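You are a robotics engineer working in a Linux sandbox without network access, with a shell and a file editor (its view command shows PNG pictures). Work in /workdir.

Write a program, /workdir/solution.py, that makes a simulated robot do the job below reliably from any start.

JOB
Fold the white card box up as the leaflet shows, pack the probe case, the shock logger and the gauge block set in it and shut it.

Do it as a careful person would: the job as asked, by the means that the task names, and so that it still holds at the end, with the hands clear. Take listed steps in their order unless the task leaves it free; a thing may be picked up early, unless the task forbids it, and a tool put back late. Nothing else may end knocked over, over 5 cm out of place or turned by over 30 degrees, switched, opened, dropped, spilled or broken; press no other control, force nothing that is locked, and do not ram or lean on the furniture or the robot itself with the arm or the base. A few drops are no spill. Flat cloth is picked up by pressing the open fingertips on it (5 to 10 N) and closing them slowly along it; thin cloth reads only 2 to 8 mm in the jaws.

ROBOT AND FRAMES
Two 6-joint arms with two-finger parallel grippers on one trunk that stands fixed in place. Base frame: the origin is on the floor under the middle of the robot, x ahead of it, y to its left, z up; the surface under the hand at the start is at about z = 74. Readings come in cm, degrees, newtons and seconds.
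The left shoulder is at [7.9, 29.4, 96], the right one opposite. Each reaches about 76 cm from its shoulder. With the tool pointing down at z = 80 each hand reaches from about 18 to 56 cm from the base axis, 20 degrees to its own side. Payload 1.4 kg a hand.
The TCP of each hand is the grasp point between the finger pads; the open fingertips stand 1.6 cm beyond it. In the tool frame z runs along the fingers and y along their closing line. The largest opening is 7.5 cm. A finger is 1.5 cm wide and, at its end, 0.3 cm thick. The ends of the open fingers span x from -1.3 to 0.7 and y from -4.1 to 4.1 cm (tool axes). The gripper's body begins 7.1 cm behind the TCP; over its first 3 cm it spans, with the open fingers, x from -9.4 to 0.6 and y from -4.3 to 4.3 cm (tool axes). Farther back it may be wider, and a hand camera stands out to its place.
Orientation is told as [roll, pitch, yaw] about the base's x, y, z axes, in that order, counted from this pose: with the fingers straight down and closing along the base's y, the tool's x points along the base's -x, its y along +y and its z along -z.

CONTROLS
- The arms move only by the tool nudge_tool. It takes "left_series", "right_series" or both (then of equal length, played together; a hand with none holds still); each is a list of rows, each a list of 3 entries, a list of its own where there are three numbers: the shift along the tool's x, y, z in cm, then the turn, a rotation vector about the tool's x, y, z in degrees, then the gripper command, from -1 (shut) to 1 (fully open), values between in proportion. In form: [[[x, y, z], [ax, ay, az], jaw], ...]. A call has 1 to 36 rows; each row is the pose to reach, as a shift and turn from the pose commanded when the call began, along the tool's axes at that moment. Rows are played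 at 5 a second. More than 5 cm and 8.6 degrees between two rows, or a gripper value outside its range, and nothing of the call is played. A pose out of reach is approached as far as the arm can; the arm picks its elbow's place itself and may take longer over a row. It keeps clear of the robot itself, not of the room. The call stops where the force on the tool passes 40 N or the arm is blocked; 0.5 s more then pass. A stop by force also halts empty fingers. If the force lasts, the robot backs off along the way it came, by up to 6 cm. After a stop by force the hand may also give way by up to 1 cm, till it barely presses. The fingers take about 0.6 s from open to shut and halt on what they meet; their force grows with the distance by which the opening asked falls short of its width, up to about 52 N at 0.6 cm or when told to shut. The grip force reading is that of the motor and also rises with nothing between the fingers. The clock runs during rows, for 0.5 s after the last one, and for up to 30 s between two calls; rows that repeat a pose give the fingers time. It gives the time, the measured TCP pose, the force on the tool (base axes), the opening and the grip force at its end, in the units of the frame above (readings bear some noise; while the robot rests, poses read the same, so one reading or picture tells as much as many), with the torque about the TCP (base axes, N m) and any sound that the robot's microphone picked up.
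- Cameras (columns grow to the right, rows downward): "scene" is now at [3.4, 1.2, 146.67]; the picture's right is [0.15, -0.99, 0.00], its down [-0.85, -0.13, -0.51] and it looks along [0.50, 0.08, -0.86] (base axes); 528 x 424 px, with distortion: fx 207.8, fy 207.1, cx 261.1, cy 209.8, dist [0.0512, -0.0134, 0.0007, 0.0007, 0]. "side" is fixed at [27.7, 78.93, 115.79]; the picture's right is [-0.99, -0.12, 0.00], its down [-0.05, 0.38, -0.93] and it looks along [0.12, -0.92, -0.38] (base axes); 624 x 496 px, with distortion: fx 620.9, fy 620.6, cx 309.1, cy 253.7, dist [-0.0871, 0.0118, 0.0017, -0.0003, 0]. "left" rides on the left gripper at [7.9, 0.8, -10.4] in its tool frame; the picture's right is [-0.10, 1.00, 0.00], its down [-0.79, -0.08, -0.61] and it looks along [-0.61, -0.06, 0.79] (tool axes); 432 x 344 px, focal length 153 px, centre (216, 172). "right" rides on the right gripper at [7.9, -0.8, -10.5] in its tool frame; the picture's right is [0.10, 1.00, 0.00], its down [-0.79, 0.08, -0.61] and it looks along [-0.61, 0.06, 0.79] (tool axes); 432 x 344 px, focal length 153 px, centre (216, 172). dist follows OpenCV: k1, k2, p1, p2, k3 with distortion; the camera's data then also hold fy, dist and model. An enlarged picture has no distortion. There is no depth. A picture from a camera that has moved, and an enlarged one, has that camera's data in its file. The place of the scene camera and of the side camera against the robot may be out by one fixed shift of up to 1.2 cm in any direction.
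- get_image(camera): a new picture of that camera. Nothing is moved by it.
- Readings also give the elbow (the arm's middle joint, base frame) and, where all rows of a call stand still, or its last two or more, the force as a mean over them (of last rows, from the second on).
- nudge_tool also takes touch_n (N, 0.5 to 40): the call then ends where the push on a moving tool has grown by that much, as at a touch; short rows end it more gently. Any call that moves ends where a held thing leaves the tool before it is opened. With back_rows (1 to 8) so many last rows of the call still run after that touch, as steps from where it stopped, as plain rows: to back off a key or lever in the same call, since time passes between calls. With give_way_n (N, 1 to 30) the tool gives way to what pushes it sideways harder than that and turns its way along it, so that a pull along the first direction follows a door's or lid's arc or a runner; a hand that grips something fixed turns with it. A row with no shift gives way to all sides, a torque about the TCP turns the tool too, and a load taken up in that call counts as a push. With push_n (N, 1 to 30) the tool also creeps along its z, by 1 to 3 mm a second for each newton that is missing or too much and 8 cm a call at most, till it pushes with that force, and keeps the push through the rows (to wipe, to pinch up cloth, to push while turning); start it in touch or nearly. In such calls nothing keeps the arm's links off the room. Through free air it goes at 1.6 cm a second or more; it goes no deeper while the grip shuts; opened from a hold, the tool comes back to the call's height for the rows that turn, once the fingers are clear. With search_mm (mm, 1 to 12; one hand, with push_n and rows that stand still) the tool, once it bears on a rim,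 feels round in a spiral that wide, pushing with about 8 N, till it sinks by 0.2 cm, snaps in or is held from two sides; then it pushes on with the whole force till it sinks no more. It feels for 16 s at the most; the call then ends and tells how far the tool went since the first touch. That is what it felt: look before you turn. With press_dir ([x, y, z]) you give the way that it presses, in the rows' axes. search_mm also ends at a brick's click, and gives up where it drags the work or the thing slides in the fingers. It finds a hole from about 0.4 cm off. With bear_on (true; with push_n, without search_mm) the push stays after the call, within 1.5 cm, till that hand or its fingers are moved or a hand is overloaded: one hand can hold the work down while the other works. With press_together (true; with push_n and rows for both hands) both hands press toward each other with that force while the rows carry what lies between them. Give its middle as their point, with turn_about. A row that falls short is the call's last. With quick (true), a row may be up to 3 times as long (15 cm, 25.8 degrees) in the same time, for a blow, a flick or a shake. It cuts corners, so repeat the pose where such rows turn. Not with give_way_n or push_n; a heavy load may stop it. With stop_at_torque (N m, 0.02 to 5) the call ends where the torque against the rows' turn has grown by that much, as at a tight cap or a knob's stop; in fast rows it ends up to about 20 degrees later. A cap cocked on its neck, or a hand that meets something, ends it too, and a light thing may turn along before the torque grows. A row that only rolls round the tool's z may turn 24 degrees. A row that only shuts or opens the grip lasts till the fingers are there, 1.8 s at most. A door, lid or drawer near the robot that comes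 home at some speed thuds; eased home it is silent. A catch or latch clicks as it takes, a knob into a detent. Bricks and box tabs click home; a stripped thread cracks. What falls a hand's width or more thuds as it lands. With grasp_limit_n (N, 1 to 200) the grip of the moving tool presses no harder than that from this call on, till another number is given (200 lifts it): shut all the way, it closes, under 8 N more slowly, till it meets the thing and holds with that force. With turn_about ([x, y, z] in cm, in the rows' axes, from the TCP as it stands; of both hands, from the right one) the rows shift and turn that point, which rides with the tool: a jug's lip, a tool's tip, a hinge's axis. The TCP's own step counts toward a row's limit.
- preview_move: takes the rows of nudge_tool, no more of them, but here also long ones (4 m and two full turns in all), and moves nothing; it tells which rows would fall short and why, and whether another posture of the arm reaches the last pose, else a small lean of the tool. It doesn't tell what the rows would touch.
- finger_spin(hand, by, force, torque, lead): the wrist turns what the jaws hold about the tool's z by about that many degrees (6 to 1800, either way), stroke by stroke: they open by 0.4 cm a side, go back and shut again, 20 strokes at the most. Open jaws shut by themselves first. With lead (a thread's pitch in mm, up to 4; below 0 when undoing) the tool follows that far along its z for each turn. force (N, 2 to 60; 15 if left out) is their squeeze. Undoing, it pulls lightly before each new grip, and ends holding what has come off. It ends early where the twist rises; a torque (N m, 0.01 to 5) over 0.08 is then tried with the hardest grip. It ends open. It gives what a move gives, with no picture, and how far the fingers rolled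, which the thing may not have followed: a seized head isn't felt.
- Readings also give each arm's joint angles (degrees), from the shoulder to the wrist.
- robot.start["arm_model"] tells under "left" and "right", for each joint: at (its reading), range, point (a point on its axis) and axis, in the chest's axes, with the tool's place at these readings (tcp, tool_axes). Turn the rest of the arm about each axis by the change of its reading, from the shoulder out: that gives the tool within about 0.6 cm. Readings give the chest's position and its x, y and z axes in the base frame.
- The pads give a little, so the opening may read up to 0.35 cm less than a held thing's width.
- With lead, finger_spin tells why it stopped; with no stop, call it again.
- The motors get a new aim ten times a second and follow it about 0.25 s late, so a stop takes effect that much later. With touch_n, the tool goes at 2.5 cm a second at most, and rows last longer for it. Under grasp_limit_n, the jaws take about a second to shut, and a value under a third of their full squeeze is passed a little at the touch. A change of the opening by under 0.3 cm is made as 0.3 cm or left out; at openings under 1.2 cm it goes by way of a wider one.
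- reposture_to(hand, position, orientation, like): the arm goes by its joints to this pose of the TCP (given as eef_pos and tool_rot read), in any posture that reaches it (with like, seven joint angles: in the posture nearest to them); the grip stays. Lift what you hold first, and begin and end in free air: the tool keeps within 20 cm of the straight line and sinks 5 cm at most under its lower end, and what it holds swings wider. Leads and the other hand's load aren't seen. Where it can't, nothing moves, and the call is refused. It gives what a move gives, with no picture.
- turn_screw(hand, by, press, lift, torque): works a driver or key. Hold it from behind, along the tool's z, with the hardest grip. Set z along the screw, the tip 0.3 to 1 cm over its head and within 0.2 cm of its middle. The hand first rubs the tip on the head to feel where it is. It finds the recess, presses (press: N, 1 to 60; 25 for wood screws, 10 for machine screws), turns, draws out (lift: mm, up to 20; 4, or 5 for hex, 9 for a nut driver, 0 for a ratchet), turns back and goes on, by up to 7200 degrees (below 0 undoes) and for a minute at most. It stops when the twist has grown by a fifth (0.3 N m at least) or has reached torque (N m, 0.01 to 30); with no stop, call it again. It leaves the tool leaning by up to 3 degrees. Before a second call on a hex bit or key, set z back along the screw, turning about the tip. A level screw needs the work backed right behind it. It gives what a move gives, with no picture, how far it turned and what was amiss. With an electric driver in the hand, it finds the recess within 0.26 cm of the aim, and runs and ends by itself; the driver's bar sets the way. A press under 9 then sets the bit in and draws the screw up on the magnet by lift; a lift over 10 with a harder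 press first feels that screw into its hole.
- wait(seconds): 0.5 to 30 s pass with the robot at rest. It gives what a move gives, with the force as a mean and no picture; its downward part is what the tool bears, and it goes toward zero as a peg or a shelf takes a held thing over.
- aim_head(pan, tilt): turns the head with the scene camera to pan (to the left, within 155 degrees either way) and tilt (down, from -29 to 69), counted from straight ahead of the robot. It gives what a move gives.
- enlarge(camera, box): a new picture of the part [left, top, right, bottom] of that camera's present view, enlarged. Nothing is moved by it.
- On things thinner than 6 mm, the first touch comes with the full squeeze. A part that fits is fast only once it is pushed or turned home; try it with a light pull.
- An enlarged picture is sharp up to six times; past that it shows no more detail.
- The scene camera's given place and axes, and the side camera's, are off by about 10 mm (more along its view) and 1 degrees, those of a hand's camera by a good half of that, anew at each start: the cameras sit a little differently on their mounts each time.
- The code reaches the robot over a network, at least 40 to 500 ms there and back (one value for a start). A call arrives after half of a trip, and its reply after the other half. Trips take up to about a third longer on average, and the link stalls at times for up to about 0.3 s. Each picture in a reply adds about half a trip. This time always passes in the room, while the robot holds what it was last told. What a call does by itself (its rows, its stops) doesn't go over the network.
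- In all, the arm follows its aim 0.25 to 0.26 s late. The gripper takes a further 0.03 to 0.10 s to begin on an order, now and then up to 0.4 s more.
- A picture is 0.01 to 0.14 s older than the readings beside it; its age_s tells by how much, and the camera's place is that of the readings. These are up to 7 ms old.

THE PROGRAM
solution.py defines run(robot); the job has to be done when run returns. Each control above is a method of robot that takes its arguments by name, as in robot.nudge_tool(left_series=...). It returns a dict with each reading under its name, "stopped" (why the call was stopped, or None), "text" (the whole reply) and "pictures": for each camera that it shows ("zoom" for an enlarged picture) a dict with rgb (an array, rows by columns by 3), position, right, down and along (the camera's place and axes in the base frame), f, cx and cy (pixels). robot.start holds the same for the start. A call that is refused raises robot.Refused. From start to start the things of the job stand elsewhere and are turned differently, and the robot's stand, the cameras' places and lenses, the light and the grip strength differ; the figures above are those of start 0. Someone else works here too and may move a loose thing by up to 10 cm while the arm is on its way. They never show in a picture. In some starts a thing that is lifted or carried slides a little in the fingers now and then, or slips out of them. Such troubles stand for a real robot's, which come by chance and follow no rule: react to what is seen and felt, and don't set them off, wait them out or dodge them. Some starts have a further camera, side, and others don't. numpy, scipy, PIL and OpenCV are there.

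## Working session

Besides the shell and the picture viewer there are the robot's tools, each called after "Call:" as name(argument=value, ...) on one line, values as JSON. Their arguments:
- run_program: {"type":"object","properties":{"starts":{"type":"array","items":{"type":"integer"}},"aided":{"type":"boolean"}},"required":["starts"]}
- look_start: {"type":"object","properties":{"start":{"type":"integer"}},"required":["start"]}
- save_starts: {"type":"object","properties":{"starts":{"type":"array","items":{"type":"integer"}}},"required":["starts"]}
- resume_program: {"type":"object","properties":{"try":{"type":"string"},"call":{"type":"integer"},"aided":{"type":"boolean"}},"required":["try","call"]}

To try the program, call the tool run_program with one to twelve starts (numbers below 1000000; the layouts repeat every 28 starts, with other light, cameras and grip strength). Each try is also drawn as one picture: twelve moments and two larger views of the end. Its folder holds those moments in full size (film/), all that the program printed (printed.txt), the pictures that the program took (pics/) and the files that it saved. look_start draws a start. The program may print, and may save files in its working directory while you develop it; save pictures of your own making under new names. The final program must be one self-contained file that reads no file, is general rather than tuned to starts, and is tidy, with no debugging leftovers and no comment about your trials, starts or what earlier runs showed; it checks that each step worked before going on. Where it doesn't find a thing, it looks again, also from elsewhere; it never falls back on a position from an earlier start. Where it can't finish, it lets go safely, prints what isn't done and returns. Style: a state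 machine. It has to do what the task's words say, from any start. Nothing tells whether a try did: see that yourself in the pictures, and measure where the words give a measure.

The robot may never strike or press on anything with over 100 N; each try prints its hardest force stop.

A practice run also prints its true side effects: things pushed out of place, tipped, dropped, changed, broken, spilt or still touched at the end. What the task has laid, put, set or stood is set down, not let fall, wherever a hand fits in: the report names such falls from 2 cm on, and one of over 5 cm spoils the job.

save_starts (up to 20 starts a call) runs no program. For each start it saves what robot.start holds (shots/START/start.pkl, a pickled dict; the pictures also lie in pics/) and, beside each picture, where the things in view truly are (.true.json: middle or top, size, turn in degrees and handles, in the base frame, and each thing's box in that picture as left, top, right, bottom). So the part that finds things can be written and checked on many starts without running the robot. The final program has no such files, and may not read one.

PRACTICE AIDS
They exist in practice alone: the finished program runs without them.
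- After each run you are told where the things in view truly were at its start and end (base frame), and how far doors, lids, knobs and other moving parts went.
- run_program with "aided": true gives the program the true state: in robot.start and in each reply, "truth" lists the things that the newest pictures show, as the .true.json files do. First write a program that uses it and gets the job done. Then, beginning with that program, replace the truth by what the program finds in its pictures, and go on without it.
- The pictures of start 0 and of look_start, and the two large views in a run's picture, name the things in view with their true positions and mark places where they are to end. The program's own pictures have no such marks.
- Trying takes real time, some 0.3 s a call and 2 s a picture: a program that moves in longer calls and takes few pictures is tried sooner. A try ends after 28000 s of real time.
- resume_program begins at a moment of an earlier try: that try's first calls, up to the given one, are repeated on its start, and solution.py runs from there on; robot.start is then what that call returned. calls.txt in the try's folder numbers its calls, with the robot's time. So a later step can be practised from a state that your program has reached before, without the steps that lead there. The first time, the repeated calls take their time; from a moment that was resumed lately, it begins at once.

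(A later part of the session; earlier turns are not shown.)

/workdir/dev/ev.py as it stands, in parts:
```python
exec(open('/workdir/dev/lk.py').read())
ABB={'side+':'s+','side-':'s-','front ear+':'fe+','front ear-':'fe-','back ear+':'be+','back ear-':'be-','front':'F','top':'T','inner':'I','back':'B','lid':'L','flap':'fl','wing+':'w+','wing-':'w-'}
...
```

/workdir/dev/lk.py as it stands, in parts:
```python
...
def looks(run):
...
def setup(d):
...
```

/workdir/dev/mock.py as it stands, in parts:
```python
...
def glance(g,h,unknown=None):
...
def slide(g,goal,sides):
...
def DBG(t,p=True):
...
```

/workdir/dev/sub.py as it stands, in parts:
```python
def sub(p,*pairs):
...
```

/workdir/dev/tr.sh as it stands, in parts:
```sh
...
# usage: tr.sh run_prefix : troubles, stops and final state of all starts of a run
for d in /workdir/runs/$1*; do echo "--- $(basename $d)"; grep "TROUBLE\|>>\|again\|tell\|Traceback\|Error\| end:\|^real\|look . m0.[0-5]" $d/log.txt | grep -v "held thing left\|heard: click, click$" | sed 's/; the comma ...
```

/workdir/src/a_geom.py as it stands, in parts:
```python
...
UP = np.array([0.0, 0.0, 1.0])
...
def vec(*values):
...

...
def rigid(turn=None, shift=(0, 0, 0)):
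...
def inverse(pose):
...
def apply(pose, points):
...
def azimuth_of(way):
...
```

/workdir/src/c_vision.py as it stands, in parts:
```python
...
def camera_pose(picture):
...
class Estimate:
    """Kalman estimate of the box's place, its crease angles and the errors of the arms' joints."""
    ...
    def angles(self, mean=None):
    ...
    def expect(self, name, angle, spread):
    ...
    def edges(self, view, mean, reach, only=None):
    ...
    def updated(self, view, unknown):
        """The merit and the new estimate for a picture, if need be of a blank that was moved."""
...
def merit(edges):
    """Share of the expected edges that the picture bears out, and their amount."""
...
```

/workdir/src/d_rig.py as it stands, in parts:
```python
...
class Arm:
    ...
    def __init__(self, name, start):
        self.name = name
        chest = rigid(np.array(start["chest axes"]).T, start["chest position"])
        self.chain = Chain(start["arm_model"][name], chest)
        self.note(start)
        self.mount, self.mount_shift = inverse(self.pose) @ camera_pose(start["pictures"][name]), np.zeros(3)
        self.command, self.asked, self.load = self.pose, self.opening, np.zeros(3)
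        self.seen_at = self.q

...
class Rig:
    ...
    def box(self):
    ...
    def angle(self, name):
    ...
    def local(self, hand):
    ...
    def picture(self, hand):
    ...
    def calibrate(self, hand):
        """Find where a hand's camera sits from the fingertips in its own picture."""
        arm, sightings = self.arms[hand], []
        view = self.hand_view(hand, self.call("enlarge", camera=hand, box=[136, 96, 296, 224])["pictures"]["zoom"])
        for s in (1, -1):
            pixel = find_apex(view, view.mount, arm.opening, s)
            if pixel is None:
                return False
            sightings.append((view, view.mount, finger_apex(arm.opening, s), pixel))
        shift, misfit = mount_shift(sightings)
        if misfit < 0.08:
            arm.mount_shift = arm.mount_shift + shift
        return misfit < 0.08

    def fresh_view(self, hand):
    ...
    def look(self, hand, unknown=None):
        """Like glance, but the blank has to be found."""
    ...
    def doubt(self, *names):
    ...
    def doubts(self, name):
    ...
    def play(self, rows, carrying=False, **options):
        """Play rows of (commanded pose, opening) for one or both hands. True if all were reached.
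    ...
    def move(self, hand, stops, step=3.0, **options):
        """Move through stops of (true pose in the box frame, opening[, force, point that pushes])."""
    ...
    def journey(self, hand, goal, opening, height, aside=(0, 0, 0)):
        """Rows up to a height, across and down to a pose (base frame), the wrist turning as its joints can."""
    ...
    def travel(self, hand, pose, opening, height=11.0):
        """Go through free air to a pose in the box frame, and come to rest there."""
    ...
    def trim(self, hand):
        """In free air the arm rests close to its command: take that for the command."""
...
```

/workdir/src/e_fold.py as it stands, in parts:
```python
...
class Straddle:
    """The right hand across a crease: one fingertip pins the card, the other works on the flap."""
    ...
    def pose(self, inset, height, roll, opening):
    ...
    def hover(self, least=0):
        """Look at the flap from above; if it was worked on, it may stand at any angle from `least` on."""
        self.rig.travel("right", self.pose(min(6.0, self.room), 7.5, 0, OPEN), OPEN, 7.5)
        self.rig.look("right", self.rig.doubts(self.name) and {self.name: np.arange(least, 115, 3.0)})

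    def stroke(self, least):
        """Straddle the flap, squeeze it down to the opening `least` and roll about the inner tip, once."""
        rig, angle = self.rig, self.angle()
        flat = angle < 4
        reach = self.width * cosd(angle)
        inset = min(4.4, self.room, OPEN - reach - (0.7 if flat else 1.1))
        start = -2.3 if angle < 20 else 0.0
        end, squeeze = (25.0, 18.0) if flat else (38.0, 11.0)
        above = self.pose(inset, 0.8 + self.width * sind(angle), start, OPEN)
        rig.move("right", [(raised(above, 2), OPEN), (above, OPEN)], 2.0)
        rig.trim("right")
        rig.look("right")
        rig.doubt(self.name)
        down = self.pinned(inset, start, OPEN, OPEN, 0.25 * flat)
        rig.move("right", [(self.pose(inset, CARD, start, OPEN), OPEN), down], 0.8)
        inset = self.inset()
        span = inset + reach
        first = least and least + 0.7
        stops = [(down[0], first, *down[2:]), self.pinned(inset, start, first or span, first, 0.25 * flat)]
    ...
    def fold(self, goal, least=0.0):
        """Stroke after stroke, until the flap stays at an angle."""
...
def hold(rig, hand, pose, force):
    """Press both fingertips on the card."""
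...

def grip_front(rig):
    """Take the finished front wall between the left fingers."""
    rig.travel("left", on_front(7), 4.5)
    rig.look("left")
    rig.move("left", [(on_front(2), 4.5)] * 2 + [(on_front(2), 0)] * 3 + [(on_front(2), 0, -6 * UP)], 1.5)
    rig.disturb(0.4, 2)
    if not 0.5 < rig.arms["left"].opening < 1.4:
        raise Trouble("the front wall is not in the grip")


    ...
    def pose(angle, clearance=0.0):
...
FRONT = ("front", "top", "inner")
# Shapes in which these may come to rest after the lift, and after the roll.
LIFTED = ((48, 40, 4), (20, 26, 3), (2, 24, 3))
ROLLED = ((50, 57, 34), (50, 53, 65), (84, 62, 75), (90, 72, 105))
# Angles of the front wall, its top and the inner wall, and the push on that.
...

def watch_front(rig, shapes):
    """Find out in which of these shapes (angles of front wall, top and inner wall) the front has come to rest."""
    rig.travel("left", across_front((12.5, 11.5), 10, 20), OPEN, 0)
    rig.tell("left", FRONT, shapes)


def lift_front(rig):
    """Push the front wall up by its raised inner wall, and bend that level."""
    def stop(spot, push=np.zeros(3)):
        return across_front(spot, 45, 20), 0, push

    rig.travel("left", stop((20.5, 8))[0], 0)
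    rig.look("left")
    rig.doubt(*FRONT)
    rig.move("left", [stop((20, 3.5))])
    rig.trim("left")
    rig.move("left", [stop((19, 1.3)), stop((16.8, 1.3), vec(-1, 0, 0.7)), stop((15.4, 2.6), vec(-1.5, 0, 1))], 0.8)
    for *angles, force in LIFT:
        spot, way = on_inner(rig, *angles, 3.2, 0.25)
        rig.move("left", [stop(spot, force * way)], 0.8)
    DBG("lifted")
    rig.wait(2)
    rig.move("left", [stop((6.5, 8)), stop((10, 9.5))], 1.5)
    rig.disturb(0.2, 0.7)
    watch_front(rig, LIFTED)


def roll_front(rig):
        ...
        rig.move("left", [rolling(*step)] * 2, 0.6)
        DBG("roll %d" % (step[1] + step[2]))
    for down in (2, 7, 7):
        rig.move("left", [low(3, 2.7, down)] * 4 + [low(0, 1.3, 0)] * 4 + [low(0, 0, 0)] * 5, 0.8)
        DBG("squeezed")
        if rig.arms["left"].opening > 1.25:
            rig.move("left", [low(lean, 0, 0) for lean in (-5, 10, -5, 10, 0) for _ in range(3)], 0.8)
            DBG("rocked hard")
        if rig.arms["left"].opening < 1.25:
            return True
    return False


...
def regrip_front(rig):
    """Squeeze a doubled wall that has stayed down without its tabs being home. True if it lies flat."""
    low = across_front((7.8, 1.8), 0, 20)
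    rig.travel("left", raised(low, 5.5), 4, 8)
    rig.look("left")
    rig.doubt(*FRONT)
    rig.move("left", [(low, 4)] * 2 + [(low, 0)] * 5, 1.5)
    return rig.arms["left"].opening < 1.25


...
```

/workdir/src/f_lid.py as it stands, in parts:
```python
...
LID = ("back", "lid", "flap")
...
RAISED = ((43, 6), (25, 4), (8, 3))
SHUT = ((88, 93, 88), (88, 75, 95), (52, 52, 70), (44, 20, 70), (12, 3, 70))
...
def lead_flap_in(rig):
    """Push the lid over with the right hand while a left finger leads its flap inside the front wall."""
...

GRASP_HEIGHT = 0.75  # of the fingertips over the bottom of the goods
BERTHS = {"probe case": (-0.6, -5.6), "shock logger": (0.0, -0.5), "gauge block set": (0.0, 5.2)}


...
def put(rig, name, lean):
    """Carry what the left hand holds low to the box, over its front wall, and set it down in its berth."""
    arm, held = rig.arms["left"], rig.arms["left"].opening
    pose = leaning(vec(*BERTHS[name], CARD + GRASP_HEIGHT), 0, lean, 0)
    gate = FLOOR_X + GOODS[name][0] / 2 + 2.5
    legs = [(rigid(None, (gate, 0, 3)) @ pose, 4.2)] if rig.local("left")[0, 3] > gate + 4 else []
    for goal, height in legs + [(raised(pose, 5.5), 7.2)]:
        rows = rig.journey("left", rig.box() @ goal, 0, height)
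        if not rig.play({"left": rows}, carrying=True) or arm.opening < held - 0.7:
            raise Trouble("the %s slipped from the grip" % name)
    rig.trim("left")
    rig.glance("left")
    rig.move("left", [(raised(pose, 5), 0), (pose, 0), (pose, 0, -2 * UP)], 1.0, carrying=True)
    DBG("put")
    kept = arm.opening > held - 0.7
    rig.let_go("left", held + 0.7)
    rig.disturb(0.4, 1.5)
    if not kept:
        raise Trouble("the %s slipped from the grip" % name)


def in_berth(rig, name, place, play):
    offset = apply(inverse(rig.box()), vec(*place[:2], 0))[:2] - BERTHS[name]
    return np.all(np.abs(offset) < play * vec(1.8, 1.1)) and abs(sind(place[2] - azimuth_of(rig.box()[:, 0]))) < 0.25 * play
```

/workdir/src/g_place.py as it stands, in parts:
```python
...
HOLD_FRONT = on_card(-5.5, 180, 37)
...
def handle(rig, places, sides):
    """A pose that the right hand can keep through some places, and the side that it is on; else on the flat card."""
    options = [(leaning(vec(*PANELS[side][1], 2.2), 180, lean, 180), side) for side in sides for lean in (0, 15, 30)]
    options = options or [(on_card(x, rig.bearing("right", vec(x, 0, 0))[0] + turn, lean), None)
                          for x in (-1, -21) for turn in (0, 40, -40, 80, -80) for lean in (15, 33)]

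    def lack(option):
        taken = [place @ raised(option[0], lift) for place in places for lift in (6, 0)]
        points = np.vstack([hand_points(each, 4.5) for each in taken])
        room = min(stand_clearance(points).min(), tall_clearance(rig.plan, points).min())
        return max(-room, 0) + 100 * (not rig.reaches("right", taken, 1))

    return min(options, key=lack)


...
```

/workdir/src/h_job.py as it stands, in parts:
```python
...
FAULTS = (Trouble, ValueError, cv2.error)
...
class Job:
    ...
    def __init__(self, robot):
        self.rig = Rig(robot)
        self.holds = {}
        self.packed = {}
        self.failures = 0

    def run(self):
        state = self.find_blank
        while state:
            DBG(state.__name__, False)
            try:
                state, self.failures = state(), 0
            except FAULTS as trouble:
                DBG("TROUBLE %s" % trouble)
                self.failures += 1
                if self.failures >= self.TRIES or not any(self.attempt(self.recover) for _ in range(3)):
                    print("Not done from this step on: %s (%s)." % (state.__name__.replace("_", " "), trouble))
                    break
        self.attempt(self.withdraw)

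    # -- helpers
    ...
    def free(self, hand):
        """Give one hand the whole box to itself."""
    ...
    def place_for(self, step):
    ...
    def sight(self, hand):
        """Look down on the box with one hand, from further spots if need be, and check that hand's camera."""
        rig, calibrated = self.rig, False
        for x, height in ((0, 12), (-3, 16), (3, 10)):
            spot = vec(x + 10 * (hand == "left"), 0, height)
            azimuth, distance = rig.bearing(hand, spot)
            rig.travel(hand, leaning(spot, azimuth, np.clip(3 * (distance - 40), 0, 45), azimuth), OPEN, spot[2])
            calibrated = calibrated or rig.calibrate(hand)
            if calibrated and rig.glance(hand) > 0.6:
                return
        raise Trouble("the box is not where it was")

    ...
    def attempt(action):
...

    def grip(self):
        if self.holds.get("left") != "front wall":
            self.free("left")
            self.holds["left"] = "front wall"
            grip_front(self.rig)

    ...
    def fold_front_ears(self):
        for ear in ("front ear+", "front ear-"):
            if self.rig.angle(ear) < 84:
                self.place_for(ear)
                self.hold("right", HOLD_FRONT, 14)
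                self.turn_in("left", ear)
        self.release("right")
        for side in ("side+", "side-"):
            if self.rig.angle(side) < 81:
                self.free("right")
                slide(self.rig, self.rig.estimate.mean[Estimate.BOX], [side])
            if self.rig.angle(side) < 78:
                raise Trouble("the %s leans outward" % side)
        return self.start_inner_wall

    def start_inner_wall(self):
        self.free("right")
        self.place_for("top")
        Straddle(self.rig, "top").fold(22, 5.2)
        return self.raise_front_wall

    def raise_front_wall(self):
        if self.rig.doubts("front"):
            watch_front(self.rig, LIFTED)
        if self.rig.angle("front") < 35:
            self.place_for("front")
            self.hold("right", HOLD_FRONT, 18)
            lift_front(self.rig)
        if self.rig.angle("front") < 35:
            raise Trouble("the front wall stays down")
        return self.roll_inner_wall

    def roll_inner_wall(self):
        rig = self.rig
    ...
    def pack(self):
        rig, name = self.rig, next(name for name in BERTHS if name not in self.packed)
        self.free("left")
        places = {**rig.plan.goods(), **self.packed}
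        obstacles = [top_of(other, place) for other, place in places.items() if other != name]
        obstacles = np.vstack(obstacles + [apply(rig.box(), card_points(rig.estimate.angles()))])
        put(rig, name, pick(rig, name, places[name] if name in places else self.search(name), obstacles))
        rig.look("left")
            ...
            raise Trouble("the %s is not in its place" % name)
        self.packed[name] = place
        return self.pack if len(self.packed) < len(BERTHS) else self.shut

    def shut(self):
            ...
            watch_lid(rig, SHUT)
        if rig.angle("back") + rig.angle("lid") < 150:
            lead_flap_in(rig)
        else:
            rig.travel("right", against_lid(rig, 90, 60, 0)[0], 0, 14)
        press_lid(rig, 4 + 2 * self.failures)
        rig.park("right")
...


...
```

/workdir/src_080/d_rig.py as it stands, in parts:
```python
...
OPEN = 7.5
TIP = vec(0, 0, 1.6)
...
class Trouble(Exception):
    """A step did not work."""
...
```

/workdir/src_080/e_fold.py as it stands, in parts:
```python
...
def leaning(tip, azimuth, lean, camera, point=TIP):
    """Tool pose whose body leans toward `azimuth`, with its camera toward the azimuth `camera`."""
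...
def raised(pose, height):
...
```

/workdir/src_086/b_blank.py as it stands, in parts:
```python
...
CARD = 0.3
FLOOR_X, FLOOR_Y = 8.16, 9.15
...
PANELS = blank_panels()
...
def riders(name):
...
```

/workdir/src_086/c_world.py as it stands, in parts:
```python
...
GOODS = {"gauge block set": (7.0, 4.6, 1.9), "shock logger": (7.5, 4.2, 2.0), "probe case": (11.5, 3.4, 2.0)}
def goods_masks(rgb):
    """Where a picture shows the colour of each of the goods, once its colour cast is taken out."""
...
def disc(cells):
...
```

View /tmp/m.png

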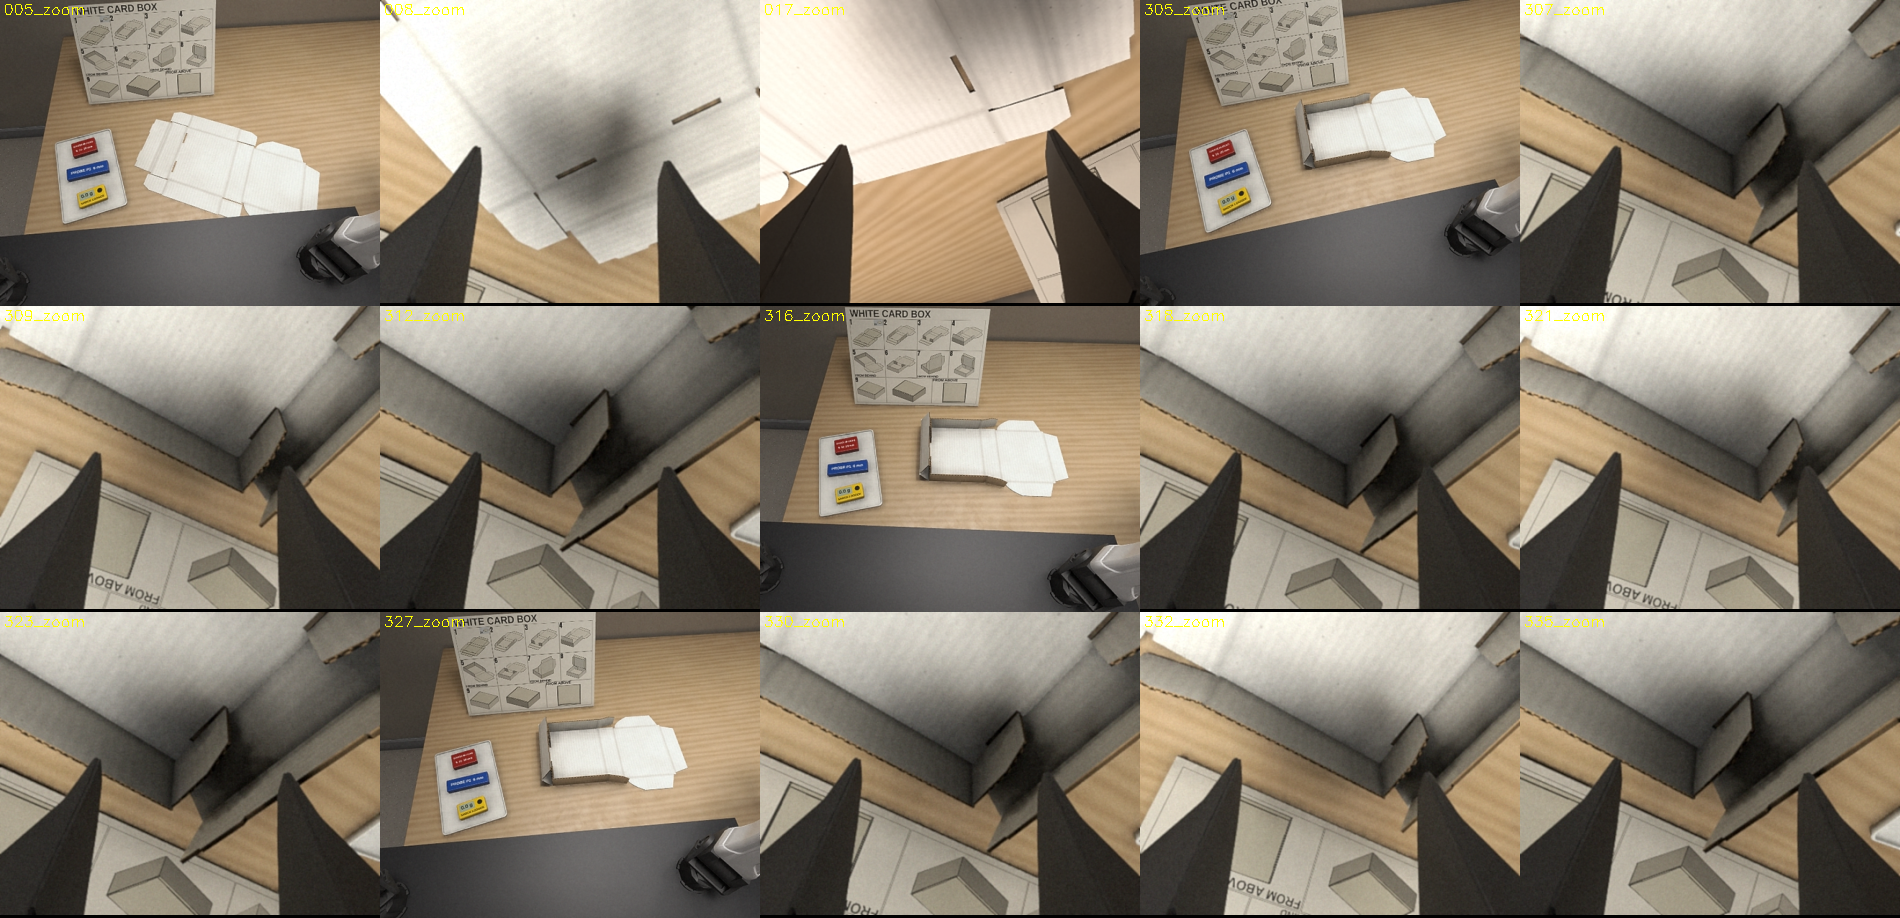

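```bash
cd /workdir; awk '/checkpoint start_inner_wall/{exit} {print}' runs/091_start47/log.txt | grep -v " lag " | sed -E 's/; the commanded.*//; s/ be[+-]=[-0-9?()]+//g; s/ t0 / /' | awk '{k=$0; sub(/^[0-9]+ #[0-9]+ look . m[0-9.]+/,"",k); gsub(/\([^)]*\)\|/,"",k); if(k!=p) print; p=k}' | cut -c1-170
```

```text
== checkpoint find_blank call 0 t 0 real 0
4 #4 survey [ 34.4 -21.2 107. ] 0.73
12 #9 look r m0.97 twice box 34.5 -22.2 y108 (+1.4 +0.3 +0)| 
== checkpoint fold_sides call 15 t 23 real 24
23 #15 place side+: [ 33.4 -22.4 110.2] 45.4 -> [ 37.   -25.   110.19] 23.4
23 #15 place side-: [ 33.4 -22.4 110.2] 35.1 -> [ 37.   -25.   110.19] 13.0
33 #18 look r m0.92 box 34.5 -22.2 y108 (+1.6 +0.3 +0)| 
45 #22 look r m0.96 box 35.2 -24.3 y108 (+1.6 +0.2 +0)| 
45 #22 place side-: [ 36.8 -24.1 108.2] 10.0 -> [ 37.   -26.   108.23] 11.3
54 #25 look l m0.93 box 35.2 -24.3 y108 (-0.7 +0.0 +3)| 
60 #30 look l m0.90 twice box 35.2 -24.3 y108 (-1.4 -0.1 +1)| 
73 #37 look r m0.89 box 35.2 -24.3 y108 (+0.7 +0.7 +4)| 
89 #43 look r m0.96 box 35.2 -24.4 y108 (+0.8 +0.5 +3)| s-=13(6)
   >> #47 stopped in row 9 (right hand): the arm was blocked (hand on something outside)
   >> #48 stopped in row 1 (right hand): the held thing left the tool
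110 #52 look r m0.95 box 35.6 -24.5 y109 (+0.8 +0.4 +3)| s-=20(12)
113 #54 look r m0.90 box 35.6 -24.5 y109 (+0.9 +0.5 +3)| s-=20
   >> #56 stopped in row 9 (right hand): the arm was blocked (hand on something outside)
132 #61 look r m0.95 box 36.1 -24.5 y109 (+0.8 +0.5 +3)| s-=31
   >> #65 stopped in row 9 (right hand): the arm was blocked (hand on something outside)
153 #70 look r m0.96 box 35.9 -24.7 y108 (+0.8 +0.6 +3)| s-=41
   >> #75 stopped in row 9 (right hand): the arm was blocked
177 #80 look r m0.97 box 36.0 -24.8 y108 (+0.7 +0.6 +2)| s-=71
192 #88 crushed: l [17.9 -1.9  0.1] [15.5  3.6  0.1] w6.0 g0 F[-2 -1 14] r [-2.1  1.2  0.7] [-1.8 -6.2  1.4] w7.5 g0 F[ 1 -6 18]  s-=147(71) fe-=-24(-20)
208 #92 look r m0.90 box 35.6 -24.9 y107 (+0.8 +0.5 +2)| s-=93 fe-=-33
208 #92 place side+: [ 36.4 -24.4 109.1] 34.9 -> [ 42. -16.  84.] 2.4
220 #97 look r m0.84 box 35.6 -24.8 y107 (+0.8 +0.4 +2)| s-=93 fe-=-33
228 #101 look r m0.83 box 41.5 -16.6 y81 (+1.0 +0.5 +2)| s-=90 fe-=-33
228 #101 place side+: [ 42.5 -16.1  83.2] 2.7 -> [ 42. -16.  84.] 2.4
239 #105 look l m0.92 box 41.5 -16.6 y81 (+0.9 +0.7 +3)| s-=90 fe-=-33
251 #112 look r m0.93 twice box 41.5 -16.6 y81 (+0.7 +1.1 +3)| s-=90 fe-=-33
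253 #114 look r m0.87 box 41.5 -16.6 y81 (+0.7 +1.1 +3)| s-=90 fe-=-33
267 #119 look r m0.92 box 41.5 -16.6 y81 (+0.6 +1.2 +3)| s+=14 s-=90 fe-=-33
286 #127 look r m0.91 box 41.5 -16.7 y81 (+0.7 +1.3 +3)| s+=24 s-=90 fe-=-33
   >> #133 stopped in row 2 (right hand): the held thing left the tool
311 #138 look r m0.88 box 39.0 -16.7 y78 (+0.9 +1.2 +3)| s+=71 s-=90 fe-=-33
324 #146 crushed: l [19.  -3.9  0. ] [16.4  1.5  0. ] w6.0 g0 F[ 1  0 16] r [-1.5  5.1  2.4] [-1.1 -2.4  1.6] w7.5 g0 F[-1  7 14]  s+=145(71) fe+=-19 s-=90 fe-=-33
338 #150 look r m0.88 box 39.1 -16.7 y78 (+0.7 +1.3 +3)| s+=89 fe+=-15 s-=90 fe-=-33
== checkpoint fold_front_ears call 151 t 341 real 474
341 #151 place front ear+: [ 39.8 -15.4  81.4] 8.6 -> [ 41. -16.  87.] 3.5
348 #154 look r m0.91 box 39.1 -16.7 y78 (+0.7 +1.3 +3)| s+=89 fe+=-15 s-=90 fe-=-33
356 #158 look r m0.93 box 40.3 -17.7 y83 (+0.6 +1.3 +3)| s+=89 fe+=-15 s-=90 fe-=-33
356 #158 place front ear+: [ 40.9 -16.4  86.2] 3.8 -> [ 41. -16.  87.] 3.5
360 #160 look r m0.86 box 40.3 -17.7 y83 (+0.5 +1.3 +3)| s+=89 fe+=-15 s-=90 fe-=-33
374 #167 look l m0.81 box 40.3 -17.7 y83 (+0.4 +1.4 +3)| s+=89 fe+=-15 s-=90 fe-=-33?
385 #170 front ear+: l [4.9 6.9 1. ] [4.9 6.9 1. ] w0.0 g41 F[-3 -4 -1] r [-4.2  2.7  0.6] [-3.9 -3.3  0.6] w6.0 g0 F[-2  2 18]  s+=87 fe+=153(-15) s-=90 fe-=-33?
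402 #173 look l m0.79 box 40.4 -17.7 y83 (+0.5 +1.2 +3)| s+=86 fe+=91(86) s-=90 fe-=-33
402 #173 place front ear-: [ 40.9 -16.5  85.7] 103.9 -> [ 36. -17.  84.] 2.8
418 #178 look r m0.88 box 40.4 -17.7 y83 (+0.3 +1.1 +3)| s+=86 fe+=91(87) s-=90 fe-=-33
426 #182 look r m0.92 box 35.7 -18.2 y81 (+0.5 +1.1 +3)| s+=89 fe+=91(87) s-=90 fe-=-33
426 #182 place front ear-: [ 36.2 -17.1  84. ] 2.8 -> [ 36. -17.  84.] 2.8
430 #184 look r m0.89 box 35.7 -18.2 y81 (+0.5 +1.2 +3)| s+=89 fe+=91(87) s-=90 fe-=-33
447 #192 look l m0.74 twice box 35.7 -18.1 y81 (+0.7 +0.9 +2)| s+=89 fe+=91(87) s-=88 fe-=-25(-33)
   >> #193 left hand out of reach, approached as far as the arm can: row 2 (row 2: the arm is stretched; short by 1.2 cm and 0.0 degrees)
451 #194 front ear-: l [ 11.6 -11.8   3.8] [ 11.6 -11.8   3.8] w0.0 g36 F[ 4  8 -2] r [-4.6  2.2  0.6] [-4.4 -3.7  0.6] w6.0 g0 F[-2  1 19]  s+=89 fe+=91(87) s-=88 fe-=-2
472 #199 look l m0.85 twice box 35.7 -18.1 y81 (+0.7 +0.7 +2)| s+=89 fe+=91(87) s-=88 fe-=-25
480 #204 look l m0.79 twice box 35.8 -18.1 y81 (+0.8 +0.5 +2)| s+=89 fe+=91(87) s-=88 fe-=-25
493 #207 front ear-: l [ 4.6 -9.4  3. ] [ 4.6 -9.4  3. ] w0.0 g37 F[1 1 3] r [-4.7  2.2  0.6] [-4.5 -3.7  0.6] w6.0 g0 F[-2  1 19]  s+=89 fe+=91(87) s-=110(89) fe-=0(-25)
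511 #210 look l m0.82 box 35.7 -18.0 y82 (+0.7 +0.3 +0)| s+=89 fe+=91(87) s-=93
518 #213 look l m0.84 box 35.7 -18.0 y82 (+0.6 +0.5 +1)| s+=89 fe+=91(88) s-=93
528 #216 front ear-: l [ 4.  -7.8  1.3] [ 4.  -7.8  1.3] w0.0 g36 F[3 3 2] r [-4.6  2.2  0.6] [-4.5 -3.7  0.6] w6.0 g0 F[-1  1 18]  s+=89 fe+=91(88) s-=89(95) fe-=166(0)
546 #219 look l m0.80 box 35.7 -18.0 y82 (+0.7 +0.6 +1)| s+=89 fe+=91 s-=89(93) fe-=100(93)
```

```bash
cd /workdir; for d in runs/08[2-6]* runs/091*; do echo -n "$(basename $d): "; awk '/checkpoint start_inner_wall/{on=1} /checkpoint raise_front_wall/{on=0} on' $d/log.txt | grep -o " T=[-0-9?()]*\|stopped[^:]*: [a-z ]*" | uniq | sed 's/stopped in row//; s/the held thing left the tool/slip/' | tr '\n' ' '; echo; done
```

```text
082_start16: 
082_start18: 
082_start27: 
082_start8: 
083_start0:  T=4  T=5(1)  T=5  4 (right hand): slip  T=15(18)  T=15  T=21(14)  T=21  T=28 
083_start16:  T=4(0)  T=4  T=7  T=16(6)  T=16  T=23 
083_start18:  T=5  T=7  T=16  T=24 
083_start27: 
084_start0:  T=4  T=6  T=15  T=24(29) 
084_start16:  T=5  T=6  9 (right hand): slip  T=14(19)  T=14(17)  T=22(41) 
084_start18:  T=3  T=6  9 (right hand): slip  T=14  T=21(24) 
084_start9: 
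085_start0:  T=4  T=6  T=8  T=17(1)  T=17(2)  T=18(29) 
085_start16:  T=4  T=13(-1)  T=13(0)  T=14  T=20(26) 
085_start18:  T=4  9 (right hand): slip  T=12  T=20  T=28 
085_start9:  T=4  T=5  7 (right hand): the arm was blocked   T=6  9 (right hand): slip  T=15  T=22(29) 
086_start0:  T=4  T=6  T=14(39) 
086_start12:  T=4  T=5  T=7  T=15  T=22 
086_start16:  T=3  T=12  T=20(23) 
086_start8: 
091_start32:  T=3  T=5  T=12  T=18  T=26(29) 
091_start36:  T=3(48) 
091_start47:  T=5  T=13  T=20 
091_start52:  T=4  T=7  T=8  4 (right hand): slip  T=17(1)  T=17(2)  T=19(28) 
```

```bash
cd /workdir; cat > /tmp/tell.py <<'E'
exec(open('/workdir/dev/lk.py').read())
import sys
LIFTED = ((48, 40, 4), (58,23,2),(20, 26, 3), (1, 22, 2),(0,6,1))
ROLLED = ((50, 57, 34), (58,54,3),(50, 53, 65), (84, 62, 75), (90, 72, 105))
for run in sorted(os.path.basename(f) for f in glob.glob('/workdir/runs/091*')+glob.glob('/workdir/runs/086*')):
    for d in looks(run):
        if 'tell' in d['by'] and 'file' in d:
            if 'watch_front' in d['by']: names,shapes=FRONT,(LIFTED if 'lift_front' in d['by'] else ROLLED)
            else: names,shapes=(LID,SHUT) if 'shut' in d['by'] else (LID,RAISED)
            g,v=setup(d)
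            goods = np.any(list(goods_masks(v.rgb).values()), axis=0).astype(np.uint8)
            v.usable &= 1 - cv2.dilate(cv2.morphologyEx(goods, cv2.MORPH_OPEN, disc(2)), disc(2))
            out=[]
            for shape in shapes:
                E=copy.deepcopy(g.estimate)
                for n,a in zip(names,shape): E.expect(n,a,7)
                s,N=E.updated(v,{})
                ed=N.edges(v,N.mean,2,riders(names[0])); o,f=merit(ed)
                out.append('%s %.2f own %.2f/%d'%([int(N.angles()[n]) for n in names],s,o,f))
            print(run,d['n'],[int(d['T'][n]['now']) for n in names],'\n    ',' | '.join(out).replace(', ',' '))
E
OMP_NUM_THREADS=1 OPENBLAS_NUM_THREADS=1 python3 /tmp/tell.py
```

```text
086_start0 187 [51, 39, 1] 
     [52 38 2] 0.71 own 0.61/36 | [51 22 1] 0.73 own 0.75/91 | [42 29 4] 0.66 own 0.68/47 | [1 22 2] 0.49 own 0.02/1 | [0 6 1] 0.48 own 0.02/1
086_start0 392 [43, 7, 70] 
     [38 0 71] 0.75 own 0.59/93 | [37 9 71] 0.69 own 0.27/38 | [27 15 71] 0.71 own 0.44/67
086_start0 466 [87, 94, 85] 
     [87 93 88] 0.89 own 0.96/154 | [88 92 95] 0.89 own 0.96/153 | [37 52 70] 0.45 own 0.26/35 | [43 19 70] 0.43 own 0.13/14 | [11 2 70] 0.34 own 0.03/4
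086_start12 205 [50, 39, 1] 
     [52 40 3] 0.58 own 0.37/29 | [59 25 4] 0.56 own 0.37/30 | [20 26 3] 0.44 own 0.00/0 | [1 22 2] 0.43 own 0.00/0 | [0 6 1] 0.42 own 0.00/0
086_start12 405 [43, 7, 72] 
     [43 6 73] 0.84 own 0.65/76 | [35 9 73] 0.80 own 0.52/65 | [29 17 73] 0.77 own 0.48/58
086_start12 464 [87, 92, 86] 
     [86 94 87] 0.89 own 0.96/171 | [87 92 94] 0.90 own 0.96/179 | [45 51 70] 0.51 own 0.31/39 | [42 20 70] 0.47 own 0.15/12 | [0 -2 70] 0.41 own 0.10/11
086_start16 199 [50, 44, 2] 
     [49 42 7] 0.50 own 0.42/38 | [61 26 6] 0.43 own 0.32/28 | [19 26 3] 0.27 own 0.04/3 | [0 22 2] 0.28 own 0.03/2 | [0 6 1] 0.28 own 0.03/2
086_start16 448 [43, 7, 72] 
     [44 2 72] 0.65 own 0.32/38 | [36 12 72] 0.61 own 0.21/24 | [6 1 72] 0.48 own 0.05/7
086_start16 514 [87, 94, 85] 
     [87 93 88] 0.91 own 0.93/109 | [88 91 95] 0.92 own 0.96/111 | [41 59 71] 0.46 own 0.44/55 | [37 20 70] 0.37 own 0.15/12 | [10 2 70] 0.29 own 0.04/5
091_start32 236 [49, 42, 3] 
     [49 42 6] 0.53 own 0.43/40 | [47 26 4] 0.67 own 0.72/91 | [20 26 3] 0.46 own 0.09/7 | [1 22 2] 0.48 own 0.06/4 | [0 6 1] 0.47 own 0.06/4
091_start32 480 [43, 4, 66] 
     [39 6 67] 0.83 own 0.82/117 | [35 11 67] 0.81 own 0.82/114 | [30 17 67] 0.81 own 0.80/112
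091_start32 561 [87, 93, 86] 
     [82 99 88] 0.86 own 0.93/154 | [84 97 95] 0.88 own 0.94/150 | [51 55 71] 0.39 own 0.20/23 | [44 20 70] 0.36 own 0.13/13 | [11 2 70] 0.29 own 0.04/6
091_start36 238 [0, 4, 0] 
     [49 40 4] 0.47 own 0.01/0 | [62 25 3] 0.43 own 0.01/0 | [5 21 0] 0.79 own 0.75/44 | [-2 16 -2] 0.78 own 0.85/54 | [0 6 1] 0.78 own 0.84/53
091_start36 294 [0, 4, 0] 
     [49 41 4] 0.48 own 0.02/2 | [62 25 3] 0.45 own 0.02/2 | [10 22 0] 0.80 own 0.65/38 | [-3 20 0] 0.88 own 0.91/56 | [1 6 1] 0.86 own 0.91/58
091_start36 327 [0, 4, 0] 
     [51 41 5] 0.48 own 0.02/1 | [64 25 4] 0.42 own 0.02/2 | [9 19 -2] 0.82 own 0.73/43 | [-3 18 0] 0.87 own 0.92/58 | [1 6 1] 0.85 own 0.91/58
091_start47 267 [50, 43, 3] 
     [49 43 7] 0.64 own 0.46/42 | [57 29 9] 0.64 own 0.45/44 | [20 26 3] 0.41 own 0.03/2 | [1 22 2] 0.43 own 0.02/1 | [0 6 1] 0.42 own 0.01/1
091_start47 470 [43, 6, 71] 
     [41 5 72] 0.68 own 0.54/66 | [38 9 72] 0.68 own 0.56/67 | [33 16 72] 0.67 own 0.47/58
091_start52 219 [58, 23, 1] 
     [49 40 4] 0.50 own 0.16/12 | [60 21 0] 0.56 own 0.41/27 | [20 26 3] 0.35 own 0.01/1 | [1 21 1] 0.37 own 0.02/1 | [0 6 0] 0.37 own 0.02/1
091_start52 259 [60, 54, 1] 
     [42 52 33] 0.67 own 0.71/93 | [62 54 3] 0.71 own 0.71/69 | [57 52 64] 0.62 own 0.53/65 | [73 61 74] 0.48 own 0.55/43 | [94 71 105] 0.25 own 0.04/4
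```

```bash
cd /workdir; cp -r src src_091; cat > /tmp/ed.py <<'E'
exec(open('/workdir/dev/sub.py').read())
sub('src/d_rig.py','''        self.mount, self.mount_shift = inverse(self.pose) @ camera_pose(start["pictures"][name]), np.zeros(3)
''','''        self.mount, self.mount_shift = inverse(self.pose) @ camera_pose(start["pictures"][name]), np.zeros(3)
        self.calibrated = False
''',
'''        """Find where a hand's camera sits from the fingertips in its own picture."""''','''        """Try to find where a hand's camera sits, from the fingertips in its own picture."""''',
'''            if pixel is None:
                return False
''','''            if pixel is None:
                return
''',
'''            arm.mount_shift = arm.mount_shift + shift
        return misfit < 0.08
''','''            arm.mount_shift, arm.calibrated = shift, True
''')
sub('src/e_fold.py','''        """Look at the flap from above; if it was worked on, it may stand at any angle from `least` on."""
        self.rig.travel("right", self.pose(min(6.0, self.room), 7.5, 0, OPEN), OPEN, 7.5)
        self.rig.look("right", self.rig.doubts(self.name) and {self.name: np.arange(least, 115, 3.0)})
''','''        """Look at the flap; if it was worked on, it may stand at any angle from `least` on.

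        A steep flap shows its angle from above, the low top crease only to a slanting look."""
        inset, roll, most = (8.0, 35, 45) if self.name == "top" else (self.room, 0, 115)
        self.rig.travel("right", self.pose(inset, 7.5, roll, OPEN), OPEN, 7.5)
        self.rig.look("right", self.rig.doubts(self.name) and {self.name: np.arange(least, most, 3.0)})
''',
'''        rig.move("right", [(raised(above, 2), OPEN), (above, OPEN)], 2.0)
''','''        rig.move("right", [(self.pose(inset, 7.5, start, OPEN), OPEN), (above, OPEN)], 2.0)
''',
'''LIFTED = ((48, 40, 4), (20, 26, 3), (2, 24, 3))
ROLLED = ((50, 57, 34), (50, 53, 65), (84, 62, 75), (90, 72, 105))''','''LIFTED = ((50, 41, 4), (20, 26, 3), (1, 14, 2))
ROLLED = ((50, 57, 34), (58, 54, 3), (50, 53, 65), (84, 62, 75), (90, 72, 105))''',
'''        if rig.arms["left"].opening < 1.25:
            return True
    return False
''','''        if rig.arms["left"].opening < 1.25:
            break
    return holds_wall(rig)
''',
'''    return rig.arms["left"].opening < 1.25
''','''    return holds_wall(rig)
''',
'''def grip_front(rig):
''','''def holds_wall(rig):
    """Whether the left fingers are as far apart as the doubled wall is thick."""
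    return 0.5 < rig.arms["left"].opening < 1.3


def grip_front(rig):
''',
'''    if not 0.5 < rig.arms["left"].opening < 1.4:
''','''    if not holds_wall(rig):
''')
sub('src/f_lid.py','''    gate = FLOOR_X + GOODS[name][0] / 2 + 2.5
    legs = [(rigid(None, (gate, 0, 3)) @ pose, 4.2)] if rig.local("left")[0, 3] > gate + 4 else []
    for goal, height in legs + [(raised(pose, 5.5), 7.2)]:
        rows = rig.journey("left", rig.box() @ goal, 0, height)
        if not rig.play({"left": rows}, carrying=True) or arm.opening < held - 0.7:
            raise Trouble("the %s slipped from the grip" % name)
    rig.trim("left")
    rig.glance("left")
    rig.move("left", [(raised(pose, 5), 0), (pose, 0), (pose, 0, -2 * UP)], 1.0, carrying=True)
''','''    gate = FLOOR_X + GOODS[name][0] / 2 + 3

    def carry(goal, height):
        if not rig.play({"left": rig.journey("left", rig.box() @ goal, 0, height)}, carrying=True) or arm.opening < held - 0.7:
            raise Trouble("the %s slipped from the grip" % name)

    if rig.local("left")[0, 3] > gate + 4:
        carry(raised(rig.local("left"), 3), 0)
        carry(rigid(None, (gate, 0, 3.2)) @ pose, 4.2)
    carry(raised(rig.local("left"), CARRY_HEIGHT - apply(rig.local("left"), TIP)[2]), 0)
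    over = raised(pose, CARRY_HEIGHT - CARD - GRASP_HEIGHT)
    carry(over, CARRY_HEIGHT)
    rig.trim("left")
    rig.glance("left")
    rig.move("left", [(over, 0), (pose, 0), (pose, 0, -2 * UP)], 1.0, carrying=True)
''',
'''GRASP_HEIGHT = 0.75  # of the fingertips over the bottom of the goods
''','''GRASP_HEIGHT = 0.75  # of the fingertips over the bottom of the goods
CARRY_HEIGHT = 8.7  # of the fingertips over the table, when crossing the front wall
''')
sub('src/g_place.py','''leaning(vec(*PANELS[side][1], 2.2), 180''','''leaning(vec(*PANELS[side][1], 2.6), 180''')
sub('src/h_job.py','''        self.failures = 0

    def run(self):
        state = self.find_blank
        while state:
            DBG(state.__name__, False)
            try:
                state, self.failures = state(), 0
            except FAULTS as trouble:
                DBG("TROUBLE %s" % trouble)
                self.failures += 1
                if self.failures >= self.TRIES or not any(self.attempt(self.recover) for _ in range(3)):
                    print("Not done from this step on: %s (%s)." % (state.__name__.replace("_", " "), trouble))
                    break
        self.attempt(self.withdraw)
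''','''        self.visits = []
        self.failures = 0  # earlier visits to the present state

    def run(self):
        state = self.find_blank
        while state:
            DBG(state.__name__, False)
            step, visit = state.__name__.replace("_", " "), (state.__name__, len(self.packed))
            self.failures = self.visits.count(visit)
            self.visits.append(visit)
            if self.failures >= self.TRIES:
                break
            try:
                state = state()
            except FAULTS as trouble:
                DBG("TROUBLE %s" % trouble)
                print("Could not %s: %s." % (step, trouble))
                if not any(self.attempt(self.recover) for _ in range(3)):
                    break
        self.attempt(self.withdraw)
        print("Not done: %s, and all steps after it." % step if state else "The box is folded, packed and shut.")
''',
'''        rig, calibrated = self.rig, False
''','''        rig, arm = self.rig, self.rig.arms[hand]
''',
'''            calibrated = calibrated or rig.calibrate(hand)
            if calibrated and rig.glance(hand) > 0.6:
''','''            if not arm.calibrated:
                rig.calibrate(hand)
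            if arm.calibrated and rig.glance(hand) > 0.55:
''',
'''    def grip(self):
''','''    def square_sides(self):
        """Pinch each side upright: one that leans outward lets the front wall run past it."""
        for side in ("side+", "side-"):
            self.free("right")
            slide(self.rig, self.rig.estimate.mean[Estimate.BOX], [side])
            if self.rig.angle(side) < 78:
                raise Trouble("the %s leans outward" % side)

    def grip(self):
''',
'''        for side in ("side+", "side-"):
            if self.rig.angle(side) < 81:
                self.free("right")
                slide(self.rig, self.rig.estimate.mean[Estimate.BOX], [side])
            if self.rig.angle(side) < 78:
                raise Trouble("the %s leans outward" % side)
        return self.start_inner_wall
''','''        return self.start_inner_wall
''',
'''        Straddle(self.rig, "top").fold(22, 5.2)
''','''        self.rig.doubt("top")
        Straddle(self.rig, "top").fold(19 + 3 * self.failures, 5.2)
''',
'''            self.place_for("front")
            self.hold("right", HOLD_FRONT, 18)
            lift_front(self.rig)
        if self.rig.angle("front") < 35:
            raise Trouble("the front wall stays down")
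        return self.roll_inner_wall
''','''            self.place_for("front")
            self.square_sides()
            self.hold("right", HOLD_FRONT, 18)
            lift_front(self.rig)
        if self.rig.angle("front") < 10:
            return self.start_inner_wall
        return self.raise_front_wall if self.rig.angle("front") < 35 else self.roll_inner_wall
''',
'''            self.hold("right", HOLD_FRONT, 18)
            locked =''','''            if self.failures:
                self.square_sides()
            self.hold("right", HOLD_FRONT, 18)
            locked =''',
'''        self.free("left")
        places = {**rig.plan.goods(), **self.packed}
''','''        if self.failures:
            self.place_for("lid")
        self.free("left")
        places = {**rig.plan.goods(), **{other: on_table(rig, other) for other in self.packed}}
''',
'''        self.packed[name] = place
''','''        self.packed.append(name)
''',
'''        self.packed = {}
''','''        self.packed = []
''',
'''        if rig.angle("back") + rig.angle("lid") < 150:
            lead_flap_in(rig)
''','''        if rig.angle("back") + rig.angle("lid") < 150:
            if self.failures:
                self.place_for("lid")
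            lead_flap_in(rig)
''')
sub('src/f_lid.py','''def in_berth(rig''','''def on_table(rig, name):
    """The place (x, y, azimuth) in the base frame of the berth of one of the goods."""
    return np.r_[apply(rig.box(), vec(*BERTHS[name], 0))[:2], azimuth_of(rig.box()[:, 0])]


def in_berth(rig''')
E
python3 /tmp/ed.py; cat dev/mock.py; cat /tmp/e.py
```

```text
"""dry run of the whole state machine on an ideal robot; vision mocked. usage: mock.py starts..."""
exec(open('/workdir/dev/plan.py').read().split("AFTER=")[0])
import traceback
class Mock:
    class Refused(Exception): pass
    def __init__(m,s):
        m.s=s; m.start=pickle.load(open('/workdir/shots/%d/start.pkl'%s,'rb')); m.arms={h:Arm(h,m.start) for h in HANDS}; m.t=0; m.n=0; m.notes=[]; m.rig=None; m.state=''
    def reply(m,text=''):
        r=dict(text=text,stopped=None)
        for h,a in m.arms.items():
            r[h+'_eef_pos']=a.pose[:3,3]; r[h+'_tool_rot']=Rotation.from_matrix(a.pose[:3,:3]@TOOL_DOWN).as_euler('xyz',degrees=True)
            r[h+'_joint angles']=np.insert(a.q,2,0); r[h+'_gripper_width']=max(a.opening,m.floor(h)); r[h+'_finger_force']=0; r[h+'_wrist_force']=-m.rig.arms[h].load if m.rig else np.zeros(3)
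        return r
    def floor(m,h): return 4.0 if m.state=='pack' and h=='left' else 0.85
    def note(m,k,v):
        k=m.state+':'+k; d=dict(m.notes); d[k]=max(d.get(k,0),v); m.notes=list(d.items())
    def nudge_tool(m,**k):
        m.n+=1; text=''
        for h,a in m.arms.items():
            P0=a.pose; last=P0
            for sh,rv,j in k.get(h+'_series',[]):
                P=P0@rigid(Rotation.from_rotvec(rv,degrees=True).as_matrix(),sh); d,an=gap(last,P); assert d<5 and an<8.6,(d,an); last=P
                a.q,miss=a.chain.solve(P,a.q); a.pose=a.chain.forward(a.q)[0]; a.opening=(j+1)*3.75
                if miss>0.6: m.note(h[0]+' short',miss); text+=h+' hand out of reach'; break
                if m.rig.plan is not None:
                    pts=hand_points(P,a.opening); c=tall_clearance(m.rig.plan,pts).min()
                    if c<0: m.note(h[0]+' tall',-c)
                    c=stand_clearance(pts).min()
                    if c<0 and pts[np.argmin(stand_clearance(pts)),1]**2<45**2: m.note(h[0]+' stand',-c)
        m.t+=0.9+0.2*max(len(v) for n,v in k.items() if n.endswith('series'))
        if m.state=='roll_inner_wall': text+='\nheard: click'
        return m.reply(text)
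    def preview_move(m,**k): return dict(text='ok')
    def wait(m,seconds): m.t+=seconds+0.4; return m.reply()
    def aim_head(m,**k): return m.reply()
RES={'side':(25,65,88),'wing':(25,65,92),'top':(24,),'flap':(25,69),'front ear':(90,),'back ear':(90,),'back':(10,)}
def glance(g,h,unknown=None):
    for n in list(unknown or {})[:1]:
        g.estimate.expect(n,next((a for a in RES[n.rstrip('+-')] if a>g.angle(n)+1),g.angle(n)),1)
    return 1
def tell(g,h,names,shapes):
    for n,a in zip(names,shapes[0]): g.estimate.expect(n,a,1)
Rig.glance=glance; Rig.tell=tell; Rig.calibrate=lambda g,h:True
def overview(g): g.park(*HANDS); return View(loadpic(survey_file(g.robot.s)))
Rig.overview=overview
_slide=slide
def slide(g,goal,sides):
    _slide(g,goal,sides); g.estimate.mean[:3]=goal; g.robot.log.append('%s(%d %d %d)'%(LASTP[0],*goal))
def spot_goods(g,name):
    if g.local('left')[0,3]<9: p=apply(g.box(),vec(*BERTHS[name],0)); return vec(p[0],p[1],g.estimate.mean[2])
    t=truth(g.robot.s)[name]; return vec(*t['centre'][:2],t['yaw'])
Job.search=lambda j,name:(lambda t:vec(*t['centre'][:2],t['yaw']))(truth(j.rig.robot.s)[name])
LASTP=['']; CUR=[None]
def DBG(t,p=True):
    m=CUR[0]
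    if hasattr(Job,t): m.state=t
    if t.startswith('place'): LASTP[0]=t.split(':')[0][6:]
    if t.startswith('TROUBLE'): m.log.append(m.state+' '+t+(traceback.format_exc()[-500:] if 'the ' not in t else ''))
if __name__=='__main__':
    for s in map(int,sys.argv[1:]):
        m=CUR[0]=Mock(s); m.log=[]; job=Job(m); m.rig=job.rig; Job.TRIES=1; t0=time.time()
        job.run(); print(s,'t%d'%m.t,' '.join(m.log),'|',' '.join('%s %.1f'%kv for kv in m.notes),'%.0fs'%(time.time()-t0),flush=True)
CHEAT=False; STOP=None; Job.TRIES=3; PICS=True
```

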